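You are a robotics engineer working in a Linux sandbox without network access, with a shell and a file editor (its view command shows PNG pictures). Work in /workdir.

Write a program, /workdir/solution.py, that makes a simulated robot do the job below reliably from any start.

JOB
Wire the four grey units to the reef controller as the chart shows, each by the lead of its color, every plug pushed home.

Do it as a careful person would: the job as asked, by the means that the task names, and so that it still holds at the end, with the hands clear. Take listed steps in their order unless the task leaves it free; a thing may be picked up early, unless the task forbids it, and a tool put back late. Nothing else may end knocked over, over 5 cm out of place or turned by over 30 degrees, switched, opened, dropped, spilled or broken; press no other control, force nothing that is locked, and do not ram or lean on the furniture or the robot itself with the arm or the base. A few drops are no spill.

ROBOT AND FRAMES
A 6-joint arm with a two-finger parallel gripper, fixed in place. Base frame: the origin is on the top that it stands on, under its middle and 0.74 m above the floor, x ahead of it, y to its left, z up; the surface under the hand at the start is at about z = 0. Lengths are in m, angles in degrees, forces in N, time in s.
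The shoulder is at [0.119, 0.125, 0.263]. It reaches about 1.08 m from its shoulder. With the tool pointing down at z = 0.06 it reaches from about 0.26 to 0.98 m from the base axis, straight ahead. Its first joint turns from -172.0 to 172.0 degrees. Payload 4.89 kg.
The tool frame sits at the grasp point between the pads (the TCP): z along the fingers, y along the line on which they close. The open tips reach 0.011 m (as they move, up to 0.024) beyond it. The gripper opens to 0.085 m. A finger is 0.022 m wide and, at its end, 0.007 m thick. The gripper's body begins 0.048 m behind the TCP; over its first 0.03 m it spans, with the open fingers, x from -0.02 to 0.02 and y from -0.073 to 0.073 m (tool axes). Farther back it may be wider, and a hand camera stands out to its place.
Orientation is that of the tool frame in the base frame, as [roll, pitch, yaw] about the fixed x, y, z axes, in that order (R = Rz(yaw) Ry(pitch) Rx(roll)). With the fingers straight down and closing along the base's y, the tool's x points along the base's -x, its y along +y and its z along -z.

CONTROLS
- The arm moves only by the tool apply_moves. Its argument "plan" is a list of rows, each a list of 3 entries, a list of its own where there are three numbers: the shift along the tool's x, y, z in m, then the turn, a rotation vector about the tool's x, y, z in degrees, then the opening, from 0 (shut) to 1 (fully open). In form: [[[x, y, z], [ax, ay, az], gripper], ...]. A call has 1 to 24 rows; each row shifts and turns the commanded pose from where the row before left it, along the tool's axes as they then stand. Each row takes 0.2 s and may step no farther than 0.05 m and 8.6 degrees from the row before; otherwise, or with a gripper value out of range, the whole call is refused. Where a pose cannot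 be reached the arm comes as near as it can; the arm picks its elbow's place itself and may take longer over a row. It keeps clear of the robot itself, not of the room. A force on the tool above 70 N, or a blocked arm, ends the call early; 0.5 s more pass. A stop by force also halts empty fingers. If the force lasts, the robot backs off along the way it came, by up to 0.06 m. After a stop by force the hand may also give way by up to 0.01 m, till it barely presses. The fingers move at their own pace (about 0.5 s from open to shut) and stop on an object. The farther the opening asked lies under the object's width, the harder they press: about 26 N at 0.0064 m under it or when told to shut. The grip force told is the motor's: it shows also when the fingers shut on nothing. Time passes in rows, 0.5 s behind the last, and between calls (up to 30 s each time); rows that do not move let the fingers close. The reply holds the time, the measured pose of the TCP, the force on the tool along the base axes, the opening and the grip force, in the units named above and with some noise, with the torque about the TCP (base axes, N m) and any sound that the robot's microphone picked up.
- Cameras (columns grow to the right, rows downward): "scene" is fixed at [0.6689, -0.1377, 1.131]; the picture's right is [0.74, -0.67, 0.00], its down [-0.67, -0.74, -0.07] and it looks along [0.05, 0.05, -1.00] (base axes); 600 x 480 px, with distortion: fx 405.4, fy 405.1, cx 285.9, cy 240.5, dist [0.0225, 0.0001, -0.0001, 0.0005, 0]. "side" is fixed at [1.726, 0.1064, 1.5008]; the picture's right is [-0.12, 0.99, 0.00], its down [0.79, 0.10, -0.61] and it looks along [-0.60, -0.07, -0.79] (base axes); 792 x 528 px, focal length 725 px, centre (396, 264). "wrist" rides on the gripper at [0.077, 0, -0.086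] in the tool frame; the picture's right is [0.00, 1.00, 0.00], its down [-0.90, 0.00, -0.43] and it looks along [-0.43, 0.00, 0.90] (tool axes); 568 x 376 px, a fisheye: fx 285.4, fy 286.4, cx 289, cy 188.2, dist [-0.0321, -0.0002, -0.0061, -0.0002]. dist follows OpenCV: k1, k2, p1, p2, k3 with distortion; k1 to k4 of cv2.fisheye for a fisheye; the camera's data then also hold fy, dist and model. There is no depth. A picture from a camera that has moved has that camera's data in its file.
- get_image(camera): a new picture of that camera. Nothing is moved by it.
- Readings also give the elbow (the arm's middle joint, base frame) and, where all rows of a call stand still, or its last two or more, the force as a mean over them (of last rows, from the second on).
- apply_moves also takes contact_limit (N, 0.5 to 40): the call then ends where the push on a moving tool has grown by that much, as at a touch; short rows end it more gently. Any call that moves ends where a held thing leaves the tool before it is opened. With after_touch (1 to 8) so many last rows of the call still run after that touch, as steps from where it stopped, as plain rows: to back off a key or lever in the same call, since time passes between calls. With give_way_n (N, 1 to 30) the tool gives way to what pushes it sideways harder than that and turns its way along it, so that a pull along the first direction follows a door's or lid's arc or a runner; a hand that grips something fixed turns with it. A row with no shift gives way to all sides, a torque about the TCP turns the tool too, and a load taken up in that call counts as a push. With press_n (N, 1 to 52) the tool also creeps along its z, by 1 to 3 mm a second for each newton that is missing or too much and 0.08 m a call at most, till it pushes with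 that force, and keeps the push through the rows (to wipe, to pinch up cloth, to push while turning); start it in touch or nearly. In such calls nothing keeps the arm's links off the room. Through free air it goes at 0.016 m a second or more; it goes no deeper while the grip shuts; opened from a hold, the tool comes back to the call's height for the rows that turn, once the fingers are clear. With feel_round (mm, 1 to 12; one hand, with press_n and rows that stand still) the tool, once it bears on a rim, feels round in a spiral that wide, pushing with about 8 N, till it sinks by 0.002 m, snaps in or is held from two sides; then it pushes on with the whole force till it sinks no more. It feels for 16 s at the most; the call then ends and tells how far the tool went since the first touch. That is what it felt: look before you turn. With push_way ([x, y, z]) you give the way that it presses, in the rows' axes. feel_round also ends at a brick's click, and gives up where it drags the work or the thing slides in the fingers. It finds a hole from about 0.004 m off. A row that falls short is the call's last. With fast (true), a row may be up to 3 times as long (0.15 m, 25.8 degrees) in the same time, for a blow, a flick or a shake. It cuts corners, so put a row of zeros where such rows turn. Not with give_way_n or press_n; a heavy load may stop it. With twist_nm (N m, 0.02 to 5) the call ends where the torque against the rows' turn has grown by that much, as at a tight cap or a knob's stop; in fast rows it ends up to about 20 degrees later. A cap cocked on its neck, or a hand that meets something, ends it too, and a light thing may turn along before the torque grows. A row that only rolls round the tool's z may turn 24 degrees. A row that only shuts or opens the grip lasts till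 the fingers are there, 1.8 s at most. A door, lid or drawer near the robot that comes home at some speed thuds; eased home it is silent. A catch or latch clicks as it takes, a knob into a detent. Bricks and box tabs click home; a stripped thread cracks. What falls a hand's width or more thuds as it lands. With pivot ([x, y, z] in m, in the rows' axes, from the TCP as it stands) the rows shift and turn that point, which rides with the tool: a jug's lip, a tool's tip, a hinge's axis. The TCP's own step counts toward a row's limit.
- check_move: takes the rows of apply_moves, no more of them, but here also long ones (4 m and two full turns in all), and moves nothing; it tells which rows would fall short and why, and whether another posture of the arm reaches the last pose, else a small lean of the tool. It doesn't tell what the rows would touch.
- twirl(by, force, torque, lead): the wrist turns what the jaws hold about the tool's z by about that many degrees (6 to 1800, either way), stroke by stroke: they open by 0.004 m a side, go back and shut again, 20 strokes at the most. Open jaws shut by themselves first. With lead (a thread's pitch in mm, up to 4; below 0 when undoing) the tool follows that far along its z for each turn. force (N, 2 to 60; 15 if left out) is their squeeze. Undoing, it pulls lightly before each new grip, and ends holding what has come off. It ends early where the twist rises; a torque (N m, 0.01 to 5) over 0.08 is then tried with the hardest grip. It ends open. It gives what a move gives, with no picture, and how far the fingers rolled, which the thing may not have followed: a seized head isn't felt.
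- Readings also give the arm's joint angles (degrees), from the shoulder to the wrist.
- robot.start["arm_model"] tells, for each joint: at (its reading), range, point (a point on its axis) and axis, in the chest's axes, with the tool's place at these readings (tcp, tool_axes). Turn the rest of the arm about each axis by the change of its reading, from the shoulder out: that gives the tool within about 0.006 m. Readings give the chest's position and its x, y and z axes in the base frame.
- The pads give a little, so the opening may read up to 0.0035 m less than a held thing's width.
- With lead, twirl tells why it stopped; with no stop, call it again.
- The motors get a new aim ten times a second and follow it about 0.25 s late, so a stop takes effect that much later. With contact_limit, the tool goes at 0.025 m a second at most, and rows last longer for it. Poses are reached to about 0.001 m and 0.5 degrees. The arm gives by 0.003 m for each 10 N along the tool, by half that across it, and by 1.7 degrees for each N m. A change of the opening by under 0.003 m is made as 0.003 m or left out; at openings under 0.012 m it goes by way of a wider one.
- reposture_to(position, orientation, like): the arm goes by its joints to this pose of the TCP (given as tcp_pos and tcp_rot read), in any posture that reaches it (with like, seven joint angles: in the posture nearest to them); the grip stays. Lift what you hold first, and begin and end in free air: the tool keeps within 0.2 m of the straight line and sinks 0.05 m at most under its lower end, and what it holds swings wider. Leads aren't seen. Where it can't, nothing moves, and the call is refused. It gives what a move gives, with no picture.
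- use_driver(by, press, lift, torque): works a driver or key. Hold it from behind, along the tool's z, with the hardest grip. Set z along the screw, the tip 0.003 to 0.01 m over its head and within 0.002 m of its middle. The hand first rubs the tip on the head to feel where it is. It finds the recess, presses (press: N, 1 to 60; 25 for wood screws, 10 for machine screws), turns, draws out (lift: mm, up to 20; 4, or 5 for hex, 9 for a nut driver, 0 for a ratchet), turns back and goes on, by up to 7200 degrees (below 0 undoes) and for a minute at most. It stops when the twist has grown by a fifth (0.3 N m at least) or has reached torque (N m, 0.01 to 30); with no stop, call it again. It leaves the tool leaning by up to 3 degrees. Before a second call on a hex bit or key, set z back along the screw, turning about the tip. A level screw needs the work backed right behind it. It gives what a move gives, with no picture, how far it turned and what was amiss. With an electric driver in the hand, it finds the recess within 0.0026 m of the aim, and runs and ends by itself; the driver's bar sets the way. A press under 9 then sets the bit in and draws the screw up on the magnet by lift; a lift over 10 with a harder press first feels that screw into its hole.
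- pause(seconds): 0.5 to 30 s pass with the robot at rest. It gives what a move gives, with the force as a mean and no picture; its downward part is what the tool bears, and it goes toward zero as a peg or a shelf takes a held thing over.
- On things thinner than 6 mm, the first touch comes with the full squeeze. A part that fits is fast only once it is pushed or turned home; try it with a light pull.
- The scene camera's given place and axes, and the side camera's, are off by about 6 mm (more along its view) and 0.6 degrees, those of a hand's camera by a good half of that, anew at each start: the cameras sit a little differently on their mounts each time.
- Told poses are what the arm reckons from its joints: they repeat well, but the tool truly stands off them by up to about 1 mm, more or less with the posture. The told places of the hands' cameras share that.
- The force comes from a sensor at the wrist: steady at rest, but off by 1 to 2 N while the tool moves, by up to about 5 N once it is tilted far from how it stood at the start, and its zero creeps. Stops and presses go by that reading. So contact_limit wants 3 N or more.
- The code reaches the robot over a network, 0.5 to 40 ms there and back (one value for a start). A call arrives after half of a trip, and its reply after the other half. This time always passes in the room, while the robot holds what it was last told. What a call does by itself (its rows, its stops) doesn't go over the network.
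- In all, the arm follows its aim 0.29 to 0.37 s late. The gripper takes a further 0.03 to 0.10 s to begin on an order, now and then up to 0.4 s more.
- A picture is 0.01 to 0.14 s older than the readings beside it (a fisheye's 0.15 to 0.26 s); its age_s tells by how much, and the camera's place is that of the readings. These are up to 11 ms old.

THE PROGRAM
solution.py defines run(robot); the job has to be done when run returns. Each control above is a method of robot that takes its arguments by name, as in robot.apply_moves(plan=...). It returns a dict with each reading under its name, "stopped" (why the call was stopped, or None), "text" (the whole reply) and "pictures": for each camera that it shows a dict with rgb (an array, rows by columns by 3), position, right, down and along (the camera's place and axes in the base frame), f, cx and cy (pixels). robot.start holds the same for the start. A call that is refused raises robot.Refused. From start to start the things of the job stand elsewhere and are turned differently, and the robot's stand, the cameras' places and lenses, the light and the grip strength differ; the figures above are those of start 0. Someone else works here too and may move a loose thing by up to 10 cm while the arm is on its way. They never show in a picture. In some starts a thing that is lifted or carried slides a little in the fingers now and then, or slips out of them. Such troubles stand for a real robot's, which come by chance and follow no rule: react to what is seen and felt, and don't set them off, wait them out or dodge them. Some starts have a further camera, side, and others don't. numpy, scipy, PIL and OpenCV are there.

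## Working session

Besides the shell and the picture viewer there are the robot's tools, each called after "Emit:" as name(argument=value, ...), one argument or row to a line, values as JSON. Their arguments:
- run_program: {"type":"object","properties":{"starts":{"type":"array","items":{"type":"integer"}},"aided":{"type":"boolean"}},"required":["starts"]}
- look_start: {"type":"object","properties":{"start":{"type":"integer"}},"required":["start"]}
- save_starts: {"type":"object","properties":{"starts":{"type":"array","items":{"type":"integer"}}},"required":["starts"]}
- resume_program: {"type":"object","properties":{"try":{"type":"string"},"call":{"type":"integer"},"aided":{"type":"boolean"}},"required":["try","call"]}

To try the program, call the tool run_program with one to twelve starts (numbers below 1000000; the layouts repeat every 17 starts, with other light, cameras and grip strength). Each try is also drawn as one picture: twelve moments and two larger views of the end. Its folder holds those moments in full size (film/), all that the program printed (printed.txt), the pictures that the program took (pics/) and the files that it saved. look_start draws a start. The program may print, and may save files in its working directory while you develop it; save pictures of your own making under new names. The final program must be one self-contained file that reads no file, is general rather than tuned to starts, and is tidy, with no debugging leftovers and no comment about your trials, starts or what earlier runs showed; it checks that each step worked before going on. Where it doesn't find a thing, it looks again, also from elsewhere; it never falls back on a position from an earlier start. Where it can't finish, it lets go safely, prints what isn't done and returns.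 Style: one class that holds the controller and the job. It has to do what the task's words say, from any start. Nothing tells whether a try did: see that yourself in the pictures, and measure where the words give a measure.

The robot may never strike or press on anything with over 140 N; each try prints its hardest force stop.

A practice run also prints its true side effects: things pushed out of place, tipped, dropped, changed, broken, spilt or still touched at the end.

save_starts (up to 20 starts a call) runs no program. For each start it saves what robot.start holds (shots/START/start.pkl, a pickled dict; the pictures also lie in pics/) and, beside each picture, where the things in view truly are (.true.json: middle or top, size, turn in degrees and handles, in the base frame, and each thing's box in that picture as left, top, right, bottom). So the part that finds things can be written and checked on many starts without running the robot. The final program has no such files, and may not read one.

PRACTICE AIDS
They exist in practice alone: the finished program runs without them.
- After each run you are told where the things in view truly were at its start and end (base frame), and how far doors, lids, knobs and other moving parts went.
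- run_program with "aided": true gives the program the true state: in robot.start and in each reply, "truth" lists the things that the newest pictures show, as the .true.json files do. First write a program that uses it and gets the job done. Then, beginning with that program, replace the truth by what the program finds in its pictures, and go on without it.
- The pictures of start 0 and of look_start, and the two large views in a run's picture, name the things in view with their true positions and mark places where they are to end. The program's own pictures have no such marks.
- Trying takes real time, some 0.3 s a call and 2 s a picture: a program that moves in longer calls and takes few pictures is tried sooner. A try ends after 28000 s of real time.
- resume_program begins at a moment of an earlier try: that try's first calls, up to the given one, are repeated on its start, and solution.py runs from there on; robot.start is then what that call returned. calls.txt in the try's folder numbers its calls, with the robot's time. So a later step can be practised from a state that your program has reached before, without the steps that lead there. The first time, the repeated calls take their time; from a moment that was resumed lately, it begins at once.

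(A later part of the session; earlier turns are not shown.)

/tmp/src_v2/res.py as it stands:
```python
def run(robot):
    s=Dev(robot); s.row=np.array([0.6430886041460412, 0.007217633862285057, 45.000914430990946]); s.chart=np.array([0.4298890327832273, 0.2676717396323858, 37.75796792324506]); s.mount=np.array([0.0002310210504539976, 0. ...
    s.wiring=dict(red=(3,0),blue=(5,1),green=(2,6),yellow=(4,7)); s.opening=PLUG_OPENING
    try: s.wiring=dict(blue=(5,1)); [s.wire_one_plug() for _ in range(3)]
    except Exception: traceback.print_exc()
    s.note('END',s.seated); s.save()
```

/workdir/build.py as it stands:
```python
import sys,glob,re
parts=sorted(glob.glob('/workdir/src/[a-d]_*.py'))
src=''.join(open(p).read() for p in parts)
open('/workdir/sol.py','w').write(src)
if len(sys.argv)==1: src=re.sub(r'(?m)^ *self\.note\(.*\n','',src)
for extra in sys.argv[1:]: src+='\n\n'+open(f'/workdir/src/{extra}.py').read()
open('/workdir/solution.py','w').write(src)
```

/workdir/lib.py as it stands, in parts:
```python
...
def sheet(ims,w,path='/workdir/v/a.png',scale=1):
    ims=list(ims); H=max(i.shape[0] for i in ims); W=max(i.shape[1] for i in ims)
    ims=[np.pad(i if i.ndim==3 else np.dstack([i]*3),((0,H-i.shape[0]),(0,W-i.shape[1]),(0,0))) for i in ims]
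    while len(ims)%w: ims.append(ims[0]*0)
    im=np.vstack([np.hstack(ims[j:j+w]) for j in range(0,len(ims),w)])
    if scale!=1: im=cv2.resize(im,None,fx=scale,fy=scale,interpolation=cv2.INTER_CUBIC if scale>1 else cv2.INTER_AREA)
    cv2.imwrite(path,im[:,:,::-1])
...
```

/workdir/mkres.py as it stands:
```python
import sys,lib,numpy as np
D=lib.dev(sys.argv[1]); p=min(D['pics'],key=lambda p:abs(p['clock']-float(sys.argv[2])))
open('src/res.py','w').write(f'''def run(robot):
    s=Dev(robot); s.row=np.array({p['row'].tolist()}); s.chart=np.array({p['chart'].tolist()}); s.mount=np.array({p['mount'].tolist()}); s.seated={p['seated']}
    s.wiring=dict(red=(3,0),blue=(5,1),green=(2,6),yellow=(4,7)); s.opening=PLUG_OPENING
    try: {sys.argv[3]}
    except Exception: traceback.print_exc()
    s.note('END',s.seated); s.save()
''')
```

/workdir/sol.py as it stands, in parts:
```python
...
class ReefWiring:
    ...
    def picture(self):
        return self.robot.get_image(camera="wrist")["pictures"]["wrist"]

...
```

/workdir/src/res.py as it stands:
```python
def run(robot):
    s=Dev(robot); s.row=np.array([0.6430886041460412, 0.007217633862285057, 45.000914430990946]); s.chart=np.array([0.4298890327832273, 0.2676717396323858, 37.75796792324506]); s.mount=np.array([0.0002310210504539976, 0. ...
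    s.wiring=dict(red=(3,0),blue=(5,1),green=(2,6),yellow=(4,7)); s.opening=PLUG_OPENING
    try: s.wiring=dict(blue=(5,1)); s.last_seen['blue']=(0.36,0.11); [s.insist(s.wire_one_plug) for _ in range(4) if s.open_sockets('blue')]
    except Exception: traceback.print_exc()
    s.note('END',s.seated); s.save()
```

Emit:
run_program(
  starts=[897338,572028,531756,703457,685727,885172,209122,106564,499250,339715,159665,102717],
)

```text
start 897338: the program ran to its end; ended at 524 s after 302 calls; force stops 0; side effects: none; picture: runs/036_start897338/film.png
truly, at the start (base frame, m): red control lead middle [0.459, -0.744, 0.004]; red plug middle [0.321, -0.788, 0.007], turned 79.0 degrees; red plug middle [0.349, -0.65, 0.007], turned 77.0 degrees; blue control lead middle [0.497, -0.001, 0.004]; blue plug middle [0.387, 0.025, 0.007], turned 62.0 degrees; blue plug middle [0.412, 0.074, 0.007], turned 63.0 degrees; green control lead middle [0.392, -0.69, 0.003]; green plug middle [0.293, -0.74, 0.007], turned 103.0 degrees; green plug middle [0.281, -0.687, 0.007], turned 103.0 degrees; yellow control lead middle [0.429, 0.027, 0.003]; yellow plug middle [0.294, -0.02, 0.007], turned 80.0 degrees; yellow plug middle [0.318, 0.118, 0.007], turned 80.0 degrees
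truly, at the end (base frame, m): red control lead middle [0.582, -0.453, 0.017]; red plug middle [0.462, -0.558, 0.042], turned 90.0 degrees; red plug middle [0.462, -0.361, 0.042], turned 90.0 degrees; blue control lead middle [0.559, -0.378, 0.02]; blue plug middle [0.463, -0.478, 0.042], turned 90.0 degrees; blue plug middle [0.463, -0.277, 0.042], turned 90.0 degrees; green control lead middle [0.559, -0.302, 0.023]; green plug middle [0.465, -0.403, 0.042], turned 91.0 degrees; green plug middle [0.464, -0.202, 0.042], turned 90.0 degrees; yellow control lead middle [0.582, -0.221, 0.02]; yellow plug middle [0.464, -0.122, 0.042], turned -90.0 degrees; yellow plug middle [0.465, -0.319, 0.042], turned -90.0 degrees

start 572028: the program ran to its end; ended at 582 s after 341 calls; force stops 0; side effects: none; picture: runs/036_start572028/film.png
truly, at the start (base frame, m): red control lead middle [0.385, -0.149, 0.052]; red plug middle [0.269, -0.197, 0.007], turned 75.0 degrees; red plug middle [0.306, -0.062, 0.007], turned 75.0 degrees; blue control lead middle [0.93, 0.195, 0.003]; blue plug middle [0.817, 0.196, 0.007], turned 76.0 degrees; blue plug middle [0.83, 0.248, 0.007], turned 75.0 degrees; green control lead middle [0.346, -0.376, 0.003]; green plug middle [0.268, -0.298, 0.007], turned 31.0 degrees; green plug middle [0.314, -0.27, 0.007], turned 31.0 degrees; yellow control lead middle [0.852, 0.205, 0.004]; yellow plug middle [0.711, 0.231, 0.007], turned 50.0 degrees; yellow plug middle [0.801, 0.338, 0.007], turned 50.0 degrees; wiring chart middle [0.419, 0.22, 0.133], turned 49.0 degrees
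truly, at the end (base frame, m): red control lead middle [0.576, -0.246, 0.024]; red plug middle [0.567, -0.088, 0.042], turned 45.0 degrees; red plug middle [0.428, -0.227, 0.042], turned -135.0 degrees; blue control lead middle [0.623, -0.167, 0.02]; blue plug middle [0.484, -0.17, 0.042], turned 45.0 degrees; blue plug middle [0.627, -0.029, 0.042], turned 45.0 degrees; green control lead middle [0.676, -0.114, 0.021]; green plug middle [0.539, -0.118, 0.042], turned 46.0 degrees; green plug middle [0.681, 0.024, 0.041], turned 45.0 degrees; yellow control lead middle [0.748, -0.076, 0.016]; yellow plug middle [0.598, -0.059, 0.042], turned 45.0 degrees; yellow plug middle [0.738, 0.079, 0.042], turned 45.0 degrees

start 531756: the program ran to its end; ended at 603 s after 341 calls; force stops 0; side effects: none; picture: runs/036_start531756/film.png
truly, at the start (base frame, m): red control lead middle [0.28, -0.245, 0.003]; red plug middle [0.181, -0.139, 0.007], turned 15.0 degrees; red plug middle [0.316, -0.104, 0.007], turned 12.0 degrees; blue control lead middle [0.771, 0.223, 0.003]; blue plug middle [0.7, 0.311, 0.007], turned 25.0 degrees; blue plug middle [0.748, 0.334, 0.007], turned 25.0 degrees; green control lead middle [0.349, -0.292, 0.004]; green plug middle [0.261, -0.226, 0.007], turned 38.0 degrees; green plug middle [0.301, -0.192, 0.007], turned 38.0 degrees; yellow control lead middle [0.806, 0.137, 0.003]; yellow plug middle [0.665, 0.207, 0.007], turned 21.0 degrees; yellow plug middle [0.796, 0.257, 0.007], turned 21.0 degrees; wiring chart middle [0.372, 0.206, 0.133], turned 48.0 degrees
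truly, at the end (base frame, m): red control lead middle [0.585, -0.24, 0.017]; red plug middle [0.428, -0.227, 0.042], turned 45.0 degrees; red plug middle [0.567, -0.088, 0.042], turned 45.0 degrees; blue control lead middle [0.623, -0.167, 0.02]; blue plug middle [0.485, -0.17, 0.042], turned 45.0 degrees; blue plug middle [0.626, -0.028, 0.042], turned 45.0 degrees; green control lead middle [0.675, -0.114, 0.024]; green plug middle [0.681, 0.023, 0.041], turned -135.0 degrees; green plug middle [0.539, -0.118, 0.042], turned -135.0 degrees; yellow control lead middle [0.764, -0.05, 0.017]; yellow plug middle [0.598, -0.059, 0.042], turned 45.0 degrees; yellow plug middle [0.737, 0.08, 0.042], turned 45.0 degrees

start 703457: the program ran to its end; ended at 575 s after 340 calls; force stops 0; side effects: none; picture: runs/036_start703457/film.png
truly, at the start (base frame, m): red control lead middle [0.287, -0.303, 0.003]; red plug middle [0.145, -0.273, 0.007], turned 49.0 degrees; red plug middle [0.236, -0.167, 0.007], turned 49.0 degrees; blue control lead middle [0.782, 0.17, 0.005]; blue plug middle [0.741, 0.275, 0.007], turned 9.0 degrees; blue plug middle [0.791, 0.282, 0.007], turned 10.0 degrees; green control lead middle [0.309, -0.107, 0.003]; green plug middle [0.2, -0.102, 0.007], turned 73.0 degrees; green plug middle [0.215, -0.051, 0.007], turned 73.0 degrees; yellow control lead middle [0.831, 0.239, 0.002]; yellow plug middle [0.688, 0.244, 0.007], turned 57.0 degrees; yellow plug middle [0.762, 0.364, 0.007], turned 58.0 degrees; wiring chart middle [0.345, 0.229, 0.133], turned 56.0 degrees
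truly, at the end (base frame, m): red control lead middle [0.574, -0.249, 0.02]; red plug middle [0.567, -0.087, 0.042], turned 45.0 degrees; red plug middle [0.428, -0.227, 0.042], turned -135.0 degrees; blue control lead middle [0.623, -0.167, 0.02]; blue plug middle [0.484, -0.17, 0.042], turned 45.0 degrees; blue plug middle [0.626, -0.028, 0.042], turned 45.0 degrees; green control lead middle [0.677, -0.114, 0.022]; green plug middle [0.539, -0.119, 0.042], turned 45.0 degrees; green plug middle [0.681, 0.024, 0.042], turned 45.0 degrees; yellow control lead middle [0.748, -0.077, 0.017]; yellow plug middle [0.598, -0.059, 0.042], turned 45.0 degrees; yellow plug middle [0.738, 0.08, 0.042], turned 45.0 degrees

start 685727: the program ran to its end; ended at 518 s after 308 calls; force stops 0; side effects: none; picture: runs/036_start685727/film.png
truly, at the start (base frame, m): red control lead middle [0.402, -0.287, 0.003]; red plug middle [0.269, -0.23, 0.007], turned 38.0 degrees; red plug middle [0.38, -0.144, 0.007], turned 38.0 degrees; blue control lead middle [0.865, 0.408, 0.005]; blue plug middle [0.76, 0.403, 0.007], turned 75.0 degrees; blue plug middle [0.751, 0.432, 0.007], turned 89.0 degrees; green control lead middle [0.256, -0.142, 0.003]; green plug middle [0.177, -0.064, 0.007], turned 31.0 degrees; green plug middle [0.223, -0.036, 0.007], turned 31.0 degrees; yellow control lead middle [0.798, 0.382, 0.003]; yellow plug middle [0.667, 0.441, 0.007], turned 35.0 degrees; yellow plug middle [0.781, 0.523, 0.007], turned 40.0 degrees
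truly, at the end (base frame, m): red control lead middle [0.584, -0.099, 0.018]; red plug middle [0.427, -0.085, 0.042], turned 45.0 degrees; red plug middle [0.567, 0.054, 0.042], turned 45.0 degrees; blue control lead middle [0.622, -0.025, 0.019]; blue plug middle [0.484, -0.029, 0.042], turned 45.0 degrees; blue plug middle [0.626, 0.114, 0.042], turned 45.0 degrees; green control lead middle [0.675, 0.034, 0.027]; green plug middle [0.68, 0.165, 0.042], turned -62.0 degrees; green plug middle [0.539, 0.022, 0.042], turned 45.0 degrees; yellow control lead middle [0.747, 0.064, 0.016]; yellow plug middle [0.599, 0.081, 0.041], turned 45.0 degrees; yellow plug middle [0.738, 0.221, 0.042], turned 45.0 degrees

start 885172: the program ran to its end; ended at 592 s after 345 calls; force stops 0; side effects: none; picture: runs/036_start885172/film.png
truly, at the start (base frame, m): red control lead middle [0.389, -0.393, 0.003]; red plug middle [0.25, -0.35, 0.007], turned 45.0 degrees; red plug middle [0.352, -0.253, 0.007], turned 44.0 degrees; blue control lead middle [0.755, 0.323, 0.003]; blue plug middle [0.648, 0.359, 0.007], turned 58.0 degrees; blue plug middle [0.677, 0.405, 0.007], turned 58.0 degrees; green control lead middle [0.259, -0.368, 0.003]; green plug middle [0.22, -0.265, 0.007], turned 7.0 degrees; green plug middle [0.273, -0.258, 0.007], turned 7.0 degrees; yellow control lead middle [0.891, 0.148, 0.003]; yellow plug middle [0.753, 0.189, 0.007], turned 44.0 degrees; yellow plug middle [0.854, 0.286, 0.007], turned 44.0 degrees; wiring chart middle [0.368, 0.138, 0.133], turned 55.0 degrees
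truly, at the end (base frame, m): red control lead middle [0.575, -0.248, 0.021]; red plug middle [0.566, -0.087, 0.042], turned 45.0 degrees; red plug middle [0.427, -0.227, 0.042], turned -135.0 degrees; blue control lead middle [0.622, -0.167, 0.02]; blue plug middle [0.484, -0.17, 0.042], turned 45.0 degrees; blue plug middle [0.626, -0.028, 0.042], turned 45.0 degrees; green control lead middle [0.677, -0.115, 0.03]; green plug middle [0.539, -0.119, 0.041], turned 45.0 degrees; green plug middle [0.681, 0.023, 0.043], turned 45.0 degrees; yellow control lead middle [0.757, -0.068, 0.021]; yellow plug middle [0.737, 0.08, 0.042], turned -135.0 degrees; yellow plug middle [0.599, -0.06, 0.041], turned 45.0 degrees

start 209122: the program ran to its end; ended at 574 s after 336 calls; force stops 0; side effects: none; picture: runs/036_start209122/film.png
truly, at the start (base frame, m): red control lead middle [0.423, -0.249, 0.003]; red plug middle [0.278, -0.254, 0.007], turned 63.0 degrees; red plug middle [0.342, -0.129, 0.007], turned 63.0 degrees; blue control lead middle [0.836, 0.348, 0.003]; blue plug middle [0.722, 0.347, 0.007], turned 77.0 degrees; blue plug middle [0.735, 0.4, 0.007], turned 77.0 degrees; green control lead middle [0.316, -0.116, 0.003]; green plug middle [0.268, -0.066, 0.007], turned 75.0 degrees; green plug middle [0.282, -0.014, 0.007], turned 75.0 degrees; yellow control lead middle [0.93, 0.269, 0.003]; yellow plug middle [0.789, 0.29, 0.007], turned 52.0 degrees; yellow plug middle [0.875, 0.401, 0.007], turned 52.0 degrees; wiring chart middle [0.375, 0.256, 0.133], turned 40.0 degrees
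truly, at the end (base frame, m): red control lead middle [0.656, -0.169, 0.017]; red plug middle [0.499, -0.156, 0.042], turned 45.0 degrees; red plug middle [0.637, -0.017, 0.042], turned 45.0 degrees; blue control lead middle [0.693, -0.096, 0.019]; blue plug middle [0.555, -0.099, 0.042], turned 45.0 degrees; blue plug middle [0.697, 0.042, 0.042], turned 45.0 degrees; green control lead middle [0.733, -0.049, 0.027]; green plug middle [0.61, -0.048, 0.042], turned 46.0 degrees; green plug middle [0.751, 0.094, 0.043], turned 45.0 degrees; yellow control lead middle [0.816, -0.007, 0.017]; yellow plug middle [0.669, 0.012, 0.042], turned 45.0 degrees; yellow plug middle [0.808, 0.15, 0.042], turned 45.0 degrees

start 106564: the program ran to its end; ended at 696 s after 403 calls; force stops 0; side effects: none; picture: runs/036_start106564/film.png
truly, at the start (base frame, m): red control lead middle [0.887, 0.51, 0.003]; red plug middle [0.965, 0.387, 0.007], turned -176.0 degrees; red plug middle [0.825, 0.378, 0.007], turned -176.0 degrees; blue control lead middle [0.128, 0.279, 0.003]; blue plug middle [0.216, 0.207, 0.007], turned -143.0 degrees; blue plug middle [0.173, 0.175, 0.007], turned -143.0 degrees; green control lead middle [0.842, 0.268, 0.003]; green plug middle [0.922, 0.192, 0.007], turned -148.0 degrees; green plug middle [0.876, 0.163, 0.007], turned -148.0 degrees; yellow control lead middle [0.143, 0.541, 0.003]; yellow plug middle [0.222, 0.422, 0.007], turned -176.0 degrees; yellow plug middle [0.082, 0.412, 0.007], turned -176.0 degrees; wiring chart middle [0.543, 0.102, 0.133], turned 173.0 degrees
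truly, at the end (base frame, m): red control lead middle [0.66, 0.584, 0.024]; red plug middle [0.559, 0.464, 0.042], turned 180.0 degrees; red plug middle [0.756, 0.463, 0.042], turned 0.0 degrees; blue control lead middle [0.577, 0.557, 0.023]; blue plug middle [0.475, 0.463, 0.042], turned 180.0 degrees; blue plug middle [0.675, 0.464, 0.042], turned -34.0 degrees; green control lead middle [0.5, 0.561, 0.029]; green plug middle [0.6, 0.465, 0.042], turned -179.0 degrees; green plug middle [0.4, 0.465, 0.042], turned 180.0 degrees; yellow control lead middle [0.42, 0.583, 0.016]; yellow plug middle [0.517, 0.465, 0.042], turned -180.0 degrees; yellow plug middle [0.32, 0.465, 0.042], turned -180.0 degrees
Trying again: the fingers lean toward the housing, so the plug needs a new grip
Trying again: the red lead wasn't gripped
Trying again: the plug didn't go home

start 499250: the program ran to its end; ended at 607 s after 351 calls; force stops 0; side effects: none; picture: runs/036_start499250/film.png
truly, at the start (base frame, m): red control lead middle [0.296, -0.32, 0.004]; red plug middle [0.153, -0.273, 0.007], turned 44.0 degrees; red plug middle [0.262, -0.187, 0.007], turned 48.0 degrees; blue control lead middle [0.736, 0.233, 0.005]; blue plug middle [0.646, 0.309, 0.007], turned 20.0 degrees; blue plug middle [0.697, 0.327, 0.007], turned 20.0 degrees; green control lead middle [0.31, -0.316, 0.004]; green plug middle [0.211, -0.271, 0.007], turned 52.0 degrees; green plug middle [0.242, -0.226, 0.007], turned 47.0 degrees; yellow control lead middle [0.839, 0.224, 0.003]; yellow plug middle [0.697, 0.243, 0.007], turned 53.0 degrees; yellow plug middle [0.781, 0.355, 0.007], turned 53.0 degrees; wiring chart middle [0.394, 0.19, 0.133], turned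 58.0 degrees
truly, at the end (base frame, m): red control lead middle [0.585, -0.238, 0.017]; red plug middle [0.427, -0.226, 0.042], turned 45.0 degrees; red plug middle [0.566, -0.087, 0.042], turned 45.0 degrees; blue control lead middle [0.628, -0.156, 0.021]; blue plug middle [0.484, -0.17, 0.042], turned 45.0 degrees; blue plug middle [0.626, -0.028, 0.042], turned 44.0 degrees; green control lead middle [0.644, -0.046, 0.04]; green plug middle [0.539, -0.119, 0.042], turned -74.0 degrees; green plug middle [0.682, 0.023, 0.041], turned -135.0 degrees; yellow control lead middle [0.748, -0.077, 0.017]; yellow plug middle [0.598, -0.059, 0.042], turned 45.0 degrees; yellow plug middle [0.738, 0.08, 0.042], turned 45.0 degrees

start 339715: the program ran to its end; ended at 494 s after 302 calls; force stops 0; side effects: none; picture: runs/036_start339715/film.png
truly, at the start (base frame, m): red control lead middle [0.424, -0.738, 0.003]; red plug middle [0.286, -0.783, 0.007], turned 79.0 degrees; red plug middle [0.312, -0.645, 0.007], turned 79.0 degrees; blue control lead middle [0.327, 0.018, 0.003]; blue plug middle [0.241, -0.056, 0.007], turned 117.0 degrees; blue plug middle [0.217, -0.008, 0.007], turned 117.0 degrees; green control lead middle [0.299, -0.663, 0.003]; green plug middle [0.211, -0.646, 0.007], turned 92.0 degrees; green plug middle [0.21, -0.592, 0.007], turned 92.0 degrees; yellow control lead middle [0.558, 0.091, 0.003]; yellow plug middle [0.472, -0.023, 0.007], turned 114.0 degrees; yellow plug middle [0.416, 0.105, 0.007], turned 114.0 degrees
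truly, at the end (base frame, m): red control lead middle [0.583, -0.454, 0.017]; red plug middle [0.463, -0.558, 0.042], turned 90.0 degrees; red plug middle [0.463, -0.361, 0.042], turned 90.0 degrees; blue control lead middle [0.559, -0.377, 0.02]; blue plug middle [0.463, -0.478, 0.042], turned 90.0 degrees; blue plug middle [0.464, -0.277, 0.042], turned 90.0 degrees; green control lead middle [0.554, -0.316, 0.024]; green plug middle [0.465, -0.403, 0.041], turned 91.0 degrees; green plug middle [0.465, -0.202, 0.042], turned 90.0 degrees; yellow control lead middle [0.583, -0.222, 0.016]; yellow plug middle [0.465, -0.319, 0.042], turned 90.0 degrees; yellow plug middle [0.464, -0.122, 0.042], turned 90.0 degrees; wiring chart middle [0.206, -0.334, 0.133], turned 78.0 degrees

start 159665: the program ran to its end; ended at 576 s after 341 calls; force stops 0; side effects: none; picture: runs/036_start159665/film.png
truly, at the start (base frame, m): red control lead middle [0.261, -0.325, 0.004]; red plug middle [0.134, -0.256, 0.007], turned 31.0 degrees; red plug middle [0.253, -0.183, 0.007], turned 31.0 degrees; blue control lead middle [0.739, 0.282, 0.003]; blue plug middle [0.648, 0.349, 0.007], turned 39.0 degrees; blue plug middle [0.69, 0.384, 0.007], turned 39.0 degrees; green control lead middle [0.363, -0.341, 0.003]; green plug middle [0.26, -0.301, 0.007], turned 55.0 degrees; green plug middle [0.291, -0.257, 0.007], turned 55.0 degrees; yellow control lead middle [0.827, 0.168, 0.003]; yellow plug middle [0.706, 0.244, 0.007], turned 28.0 degrees; yellow plug middle [0.829, 0.311, 0.007], turned 28.0 degrees; wiring chart middle [0.346, 0.081, 0.133], turned 42.0 degrees
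truly, at the end (base frame, m): red control lead middle [0.584, -0.238, 0.017]; red plug middle [0.427, -0.226, 0.042], turned 45.0 degrees; red plug middle [0.567, -0.088, 0.042], turned 45.0 degrees; blue control lead middle [0.623, -0.167, 0.021]; blue plug middle [0.484, -0.17, 0.042], turned 45.0 degrees; blue plug middle [0.626, -0.028, 0.042], turned 45.0 degrees; green control lead middle [0.677, -0.115, 0.026]; green plug middle [0.539, -0.119, 0.042], turned 45.0 degrees; green plug middle [0.681, 0.023, 0.043], turned 45.0 degrees; yellow control lead middle [0.756, -0.067, 0.018]; yellow plug middle [0.738, 0.079, 0.042], turned -135.0 degrees; yellow plug middle [0.598, -0.06, 0.042], turned 45.0 degrees; wiring chart middle [0.352, 0.088, 0.133], turned 43.0 degrees

start 102717: the program ran to its end; ended at 593 s after 337 calls; force stops 0; side effects: none; picture: runs/036_start102717/film.png
truly, at the start (base frame, m): red control lead middle [0.328, -0.302, 0.003]; red plug middle [0.183, -0.281, 0.007], turned 51.0 degrees; red plug middle [0.27, -0.171, 0.007], turned 53.0 degrees; blue control lead middle [0.883, 0.214, 0.005]; blue plug middle [0.764, 0.225, 0.007], turned 76.0 degrees; blue plug middle [0.792, 0.268, 0.007], turned 80.0 degrees; green control lead middle [0.287, -0.199, 0.004]; green plug middle [0.191, -0.148, 0.007], turned 49.0 degrees; green plug middle [0.222, -0.109, 0.007], turned 47.0 degrees; yellow control lead middle [0.804, 0.246, 0.003]; yellow plug middle [0.662, 0.261, 0.007], turned 55.0 degrees; yellow plug middle [0.742, 0.375, 0.007], turned 55.0 degrees; wiring chart middle [0.338, 0.28, 0.133], turned 62.0 degrees
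truly, at the end (base frame, m): red control lead middle [0.54, -0.212, 0.021]; red plug middle [0.531, -0.052, 0.042], turned 45.0 degrees; red plug middle [0.392, -0.191, 0.042], turned -135.0 degrees; blue control lead middle [0.588, -0.132, 0.019]; blue plug middle [0.449, -0.135, 0.042], turned 45.0 degrees; blue plug middle [0.591, 0.007, 0.042], turned 45.0 degrees; green control lead middle [0.64, -0.079, 0.023]; green plug middle [0.503, -0.083, 0.041], turned 119.0 degrees; green plug middle [0.645, 0.059, 0.042], turned 45.0 degrees; yellow control lead middle [0.714, -0.041, 0.016]; yellow plug middle [0.563, -0.025, 0.042], turned 45.0 degrees; yellow plug middle [0.702, 0.115, 0.041], turned 45.0 degrees
```

```bash
cd /workdir && awk '$1>430 && $1<470' runs/035_start213273/log.txt | grep -v picture | cut -c1-150; python - <<'E'
import glob,lib,cv2
c={int(l.split()[0]):l.split() for l in open('/workdir/runs/036_start106564/calls.txt')}
t=[float(v[1]) for v in c.values() if v[3]=='get_image']; F=sorted(glob.glob('/workdir/runs/036_start106564/pics/*_wrist.png'))[-len(t):]
ims=[]
for a,f in zip(t,F):
    if 420<a<580:
        im=cv2.imread(f)[:,:,::-1].copy(); cv2.putText(im,f'{a:.0f}',(5,30),0,1,(255,0,0),2); ims.append(im)
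print(len(ims)); lib.sheet(ims[:9],3,scale=0.75)
E
```

```text
 433.9 wire_all: SETBACK the fingers lean toward the housing, so the plug needs a new grip
 445.7 sightings: red [-0.2241 -0.087   0.0069] 25 1.3 3.0532
 445.7 sightings: red [-0.0203 -0.086   0.0072] -7 1.3 2.6193
 451.1 measure_plug: red [-0.0196 -0.0866  0.0152] [-96.3978 -21.3491   0.    ] 0.9428 0.0
 462.0 part_cords: [-0.9938  0.1114 -0.    ] [  0.558    0.5348   0.0489 -96.0402  -7.7001   0.2973] [-0.2  1.1 -0.6]
 467.2 pick: red [ 0. 14.  0.] [-1.0118 -0.4527  0.5637] [-0.3535 -0.     18.6249] 0.0131 [-0.3  0.7 -0.3]
 467.2 wire_one_plug: landing -0.218 -1.0
9
```

View /workdir/v/a.png

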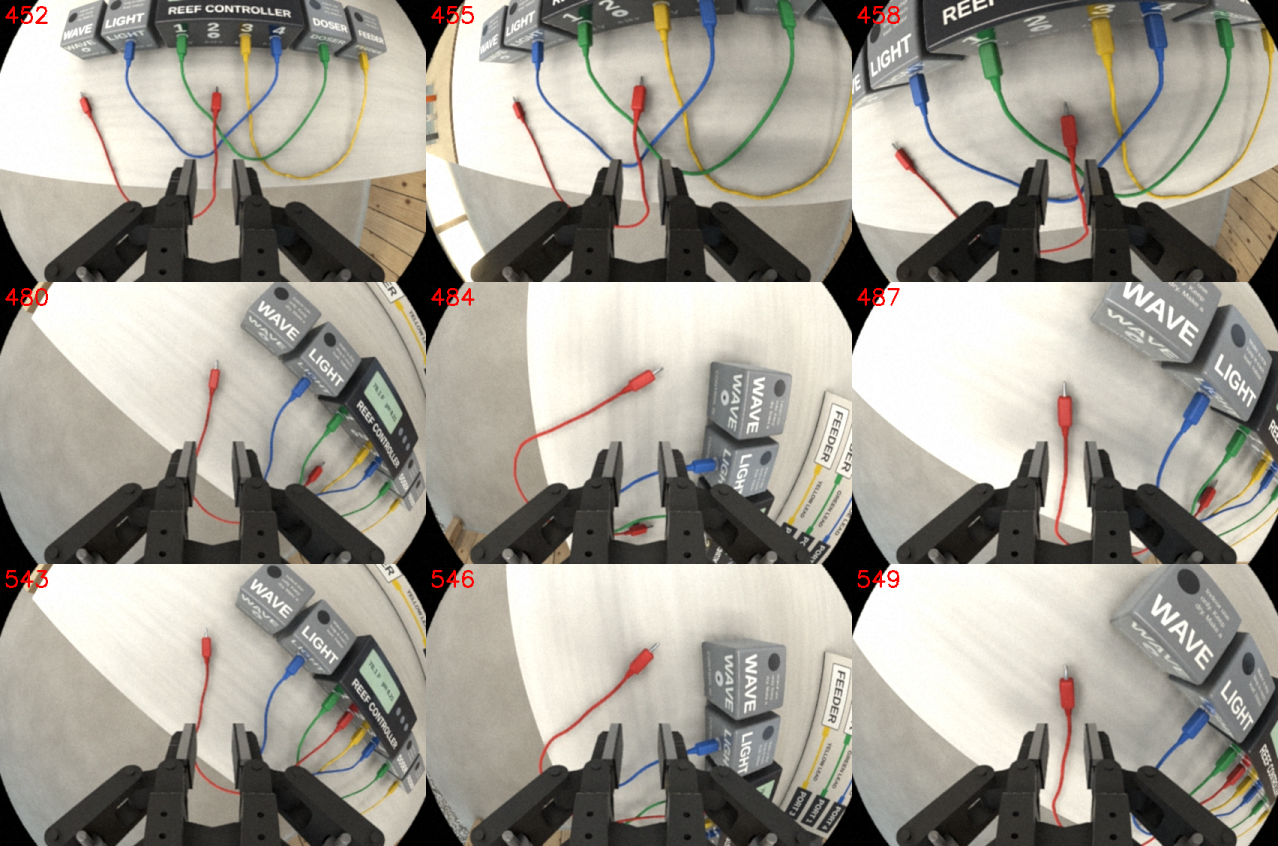

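```bash
cd /workdir && python build.py dev full
```

```text
(no output)
```

Emit:
run_program(
  starts=[106564],
  aided=true,
)

```text
start 106564: the program ran to its end; ended at 576 s after 340 calls; force stops 0; side effects: none; picture: runs/037_start106564/film.png
truly, at the start (base frame, m): red control lead middle [0.887, 0.51, 0.003]; red plug middle [0.965, 0.387, 0.007], turned -176.0 degrees; red plug middle [0.825, 0.378, 0.007], turned -176.0 degrees; blue control lead middle [0.128, 0.279, 0.003]; blue plug middle [0.216, 0.207, 0.007], turned -143.0 degrees; blue plug middle [0.173, 0.175, 0.007], turned -143.0 degrees; green control lead middle [0.842, 0.268, 0.003]; green plug middle [0.922, 0.192, 0.007], turned -148.0 degrees; green plug middle [0.876, 0.163, 0.007], turned -148.0 degrees; yellow control lead middle [0.143, 0.541, 0.003]; yellow plug middle [0.222, 0.422, 0.007], turned -176.0 degrees; yellow plug middle [0.082, 0.412, 0.007], turned -176.0 degrees; wiring chart middle [0.543, 0.102, 0.133], turned 173.0 degrees
truly, at the end (base frame, m): red control lead middle [0.643, 0.582, 0.022]; red plug middle [0.756, 0.464, 0.042], turned 180.0 degrees; red plug middle [0.558, 0.464, 0.042], turned -180.0 degrees; blue control lead middle [0.575, 0.546, 0.027]; blue plug middle [0.475, 0.463, 0.042], turned 180.0 degrees; blue plug middle [0.675, 0.463, 0.042], turned -3.0 degrees; green control lead middle [0.509, 0.56, 0.028]; green plug middle [0.601, 0.465, 0.042], turned -180.0 degrees; green plug middle [0.4, 0.466, 0.042], turned 179.0 degrees; yellow control lead middle [0.42, 0.583, 0.015]; yellow plug middle [0.516, 0.466, 0.042], turned -180.0 degrees; yellow plug middle [0.32, 0.465, 0.042], turned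 180.0 degrees
Trying again: the fingers lean toward the housing, so the plug needs a new grip
```

```bash
cd /workdir && cp final_v3.py solution.py; awk '$1>440' runs/037_start106564/log.txt | grep -v "picture\|inspect" | cut -c1-150; grep "inhand\|locate_sockets:" runs/037_start106564/log.txt | cut -c1-150
```

```text
 441.1 wire_all: SETBACK the fingers lean toward the housing, so the plug needs a new grip
 453.1 sightings: red [-0.0209 -0.0879  0.007 ] -3 0.0 0.1112
 453.1 sightings: red [-0.2268 -0.0856  0.0068] 30 0.0 0.5449
 458.9 measure_plug: red [-0.0206 -0.0886  0.0128] [-92.5627 -17.4572   0.    ] 0.9413 0.0
 467.9 pick: red [0. 8. 0.] [-0.4587 -0.4859  0.179 ] [-0.434  -0.     18.1692] 0.0128 [-0.7  0.9  0.2]
 467.9 wire_one_plug: landing -0.218 -1.0
 490.1 plug_in: inhand ('red', array([-0.2, -0.3, -0.8]), 'tilt', np.float64(1.0), 'w', 0.0128)
 493.0 push_home: 13.2 [ 0.1 -0.7 -0.3]
 494.3 push_home: 11.2 [-0.3 -0.6 -0.4]
 495.6 push_home: 10.1 [-0.1 -3.4 -0.1]
 496.9 push_home: 8.7 [-3.  -6.  -0.7]
 498.2 push_home: 6.8 [-1.  -6.4 -1.3]
 499.5 push_home: 5.3 [-0.  -8.3  1.5]
 500.8 push_home: 4.7 [ -0.1 -11.   -1.1]
 503.5 push_home: 3.4 [  0.4 -14.3   0.5]
 504.8 push_home: 3.4 [ -0.6 -18.4   0. ]
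 507.5 apply: None ['heard: snap'] [  0.5584   0.4674   0.0596 -89.7124   7.1     -0.0992] [0.9, 15.4, -2.0]
 507.5 push_home: 0.0 [ -1.3 -15.4  -2.5]
 514.8 sightings: red [-0.2472 -0.0787  0.0069] 46 0.0 0.5207
 521.7 measure_plug: red [-0.2468 -0.0785  0.0073] [314.8715  -1.2377   0.    ] 0.9405 0.0
 530.5 pick: red [0. 8. 0.] [ 0.8119 -0.2322 -0.2954] [ 0.7821  0.     20.0169] 0.0128 [-0.5  1.   0.5]
 538.9 plug_in: inhand ('red', array([ 0.7, -0.6,  0.7]), 'tilt', np.float64(0.0), 'w', 0.0128)
 541.7 push_home: 13.6 [-0.8  0.  -0.4]
 543.0 push_home: 11.8 [-1.4 -1.1  1.9]
 544.3 push_home: 10.6 [-2.3 -4.2  2.2]
 545.6 push_home: 9.5 [-3.3 -7.5  0.5]
 548.3 push_home: 6.5 [-1.4 -3.9  0.6]
 549.6 push_home: 6.4 [ 0.1 -6.9  0.9]
 552.3 push_home: 5.3 [-0.9 -9.6  0.5]
 555.0 push_home: 4.5 [ -1.1 -13.6  -0.8]
 557.7 push_home: 2.6 [ -0.4 -14.3  -0.7]
 559.0 apply: None ['heard: snap'] [  0.7554   0.4699   0.0621 -90.1265   7.6     -0.1982] [-0.3, 15.9, -1.2]
 559.0 push_home: 0.7 [ -0.7 -15.3  -2. ]
 576.0 run: END {4: 'yellow', 7: 'yellow', 5: 'blue', 1: 'blue', 2: 'green', 6: 'green', 3: 'red', 0: 'red'}
  55.7 locate_sockets: [ 2.3632  2.6244 -5.3414  1.9234 -0.6679 -1.8083] [  0.5371   0.4508 180.0777] 32 0.2044
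 110.7 plug_in: inhand ('yellow', array([ 1.1, -0.3,  0.4]), 'tilt', np.float64(0.0), 'w', 0.0128)
 151.9 plug_in: inhand ('yellow', array([ 0.8,  0.3, -0.1]), 'tilt', np.float64(0.0), 'w', 0.0128)
 214.0 plug_in: inhand ('blue', array([ 1.4, -0.6,  1. ]), 'tilt', np.float64(-5.0), 'w', 0.0128)
 260.3 plug_in: inhand ('blue', array([2.8, 1.8, 0.6]), 'tilt', np.float64(0.0), 'w', 0.0128)
 336.2 plug_in: inhand ('green', array([ 0.8, -0.4,  0.9]), 'tilt', np.float64(0.0), 'w', 0.0128)
 381.4 plug_in: inhand ('green', array([0.6, 0. , 0.3]), 'tilt', np.float64(0.0), 'w', 0.0133)
 490.1 plug_in: inhand ('red', array([-0.2, -0.3, -0.8]), 'tilt', np.float64(1.0), 'w', 0.0128)
 538.9 plug_in: inhand ('red', array([ 0.7, -0.6,  0.7]), 'tilt', np.float64(0.0), 'w', 0.0128)
```

```bash
cd /workdir && awk '$2>540' runs/036_start106564/calls.txt | grep get_image | head -8; python mkres.py 037_start106564 514.8 "s.seated[3]='red'; s.last_seen['red']=(-0.218,-0.08); s.wire_one_plug()" && python build.py dev res
```

```text
312 542.7 s get_image
315 545.8 s get_image
318 548.8 s get_image
356 619.2 s get_image
359 623.0 s get_image
362 627.3 s get_image
395 687.3 s get_image
398 690.1 s get_image
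```

Emit:
resume_program(
  try="036_start106564",
  call=312,
  aided=true,
)

```text
start 106564: the program ran to its end; ended at 608 s after 39 calls; force stops 0; side effects: rc red b is still touched; picture: runs/038_start106564/film.png
truly, at the start (base frame, m): red control lead middle [0.887, 0.51, 0.003]; red plug middle [0.965, 0.387, 0.007], turned -176.0 degrees; red plug middle [0.825, 0.378, 0.007], turned -176.0 degrees; blue control lead middle [0.128, 0.279, 0.003]; blue plug middle [0.216, 0.207, 0.007], turned -143.0 degrees; blue plug middle [0.173, 0.175, 0.007], turned -143.0 degrees; green control lead middle [0.842, 0.268, 0.003]; green plug middle [0.922, 0.192, 0.007], turned -148.0 degrees; green plug middle [0.876, 0.163, 0.007], turned -148.0 degrees; yellow control lead middle [0.143, 0.541, 0.003]; yellow plug middle [0.222, 0.422, 0.007], turned -176.0 degrees; yellow plug middle [0.082, 0.412, 0.007], turned -176.0 degrees; wiring chart middle [0.543, 0.102, 0.133], turned 173.0 degrees
truly, at the end (base frame, m): red control lead middle [0.654, 0.603, 0.022]; red plug middle [0.559, 0.464, 0.042], turned 180.0 degrees; red plug middle [0.756, 0.502, 0.048], turned 0.0 degrees; blue control lead middle [0.577, 0.557, 0.023]; blue plug middle [0.475, 0.463, 0.042], turned 180.0 degrees; blue plug middle [0.675, 0.464, 0.042], turned -34.0 degrees; green control lead middle [0.5, 0.561, 0.029]; green plug middle [0.6, 0.465, 0.042], turned -179.0 degrees; green plug middle [0.4, 0.465, 0.042], turned 180.0 degrees; yellow control lead middle [0.42, 0.583, 0.016]; yellow plug middle [0.517, 0.465, 0.042], turned -180.0 degrees; yellow plug middle [0.32, 0.465, 0.042], turned -180.0 degrees
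Traceback (most recent call last):
  File "solution.py", line 1391, in run
    try: s.seated[3]='red'; s.last_seen['red']=(-0.218,-0.08); s.wire_one_plug()
                                                               ~~~~~~~~~~~~~~~^^
  File "solution.py", line 1313, in wire_one_plug
    self.plug_in(sockets[0])
    ~~~~~~~~~~~~^^^^^^^^^^^^
  File "solution.py", line 1253, in plug_in
    raise RuntimeError("the plug didn't go home")
RuntimeError: the plug didn't go home
```

```bash
cd /workdir && cp final_v3.py solution.py; grep -v "picture\|inspect" runs/038_start106564/log.txt | cut -c1-130 | head -50; sed -n 318,356p runs/036_start106564/calls.txt | awk '{printf "%.1f ", $2-p; p=$2}'
```

```text
 545.5 sightings: red [-0.242  -0.0733  0.007 ] 42 0.0 0.5173
 553.1 measure_plug: red [-0.2409 -0.0741  0.0092] [311.0058   7.7912   0.    ] 0.9417 0.0
 561.7 pick: red [0. 8. 0.] [-0.6387 -0.1632  0.6046] [ 1.872  -0.     20.9407] 0.0133 [-1.6  0.6  0. ]
 569.7 plug_in: inhand ('red', array([ 5.1, -0.5, -2.8]), 'tilt', np.float64(-14.0), 'w', 0.0133)
 572.6 push_home: 13.6 [ 0.8 -2.4  0. ]
 573.9 push_home: 13.6 [-0.1 -6.9 -0.4]
 576.6 push_home: 13.5 [ -3.1 -13.5  -0.4]
 579.2 push_home: 13.6 [  0.2 -18.4   0.1]
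 585.2 push_home: 13.7 [ 0.1 -1.5  0.2]
 586.5 push_home: 13.6 [-1.5 -7.   0.3]
 589.2 push_home: 13.6 [ -2.1 -11.2   0.1]
 591.9 push_home: 13.6 [ -1.8 -16.8  -1.7]
 598.1 push_home: 13.8 [-0.7 -2.  -0.8]
 599.4 push_home: 13.6 [-1.5 -8.2 -1.1]
 602.1 push_home: 13.4 [ -2.9 -13.4  -1.3]
 604.8 push_home: 13.5 [ -1.2 -18.7  -1.8]
 608.0 run: END {4: 'yellow', 7: 'yellow', 5: 'blue', 1: 'blue', 2: 'green', 6: 'green', 3: 'red'}
548.8 0.5 1.5 1.5 3.1 1.5 3.9 0.0 4.2 1.3 1.5 1.3 2.7 2.7 2.7 1.3 1.9 1.2 1.5 1.3 2.7 2.7 1.3 1.9 1.5 1.5 1.3 2.7 2.6 1.3 1.9 0.1 4.9 2.3 1.5 1.7 0.2 2.7 0.0 
```

```bash
cd /workdir && md5sum solution.py final_v3.py && wc -l solution.py && ls runs | tail -5
```

```text
8ec1e5797e38217d8ccad1fec8e38197  solution.py
8ec1e5797e38217d8ccad1fec8e38197  final_v3.py
1338 solution.py
036_start703457
036_start885172
036_start897338
037_start106564
038_start106564
```

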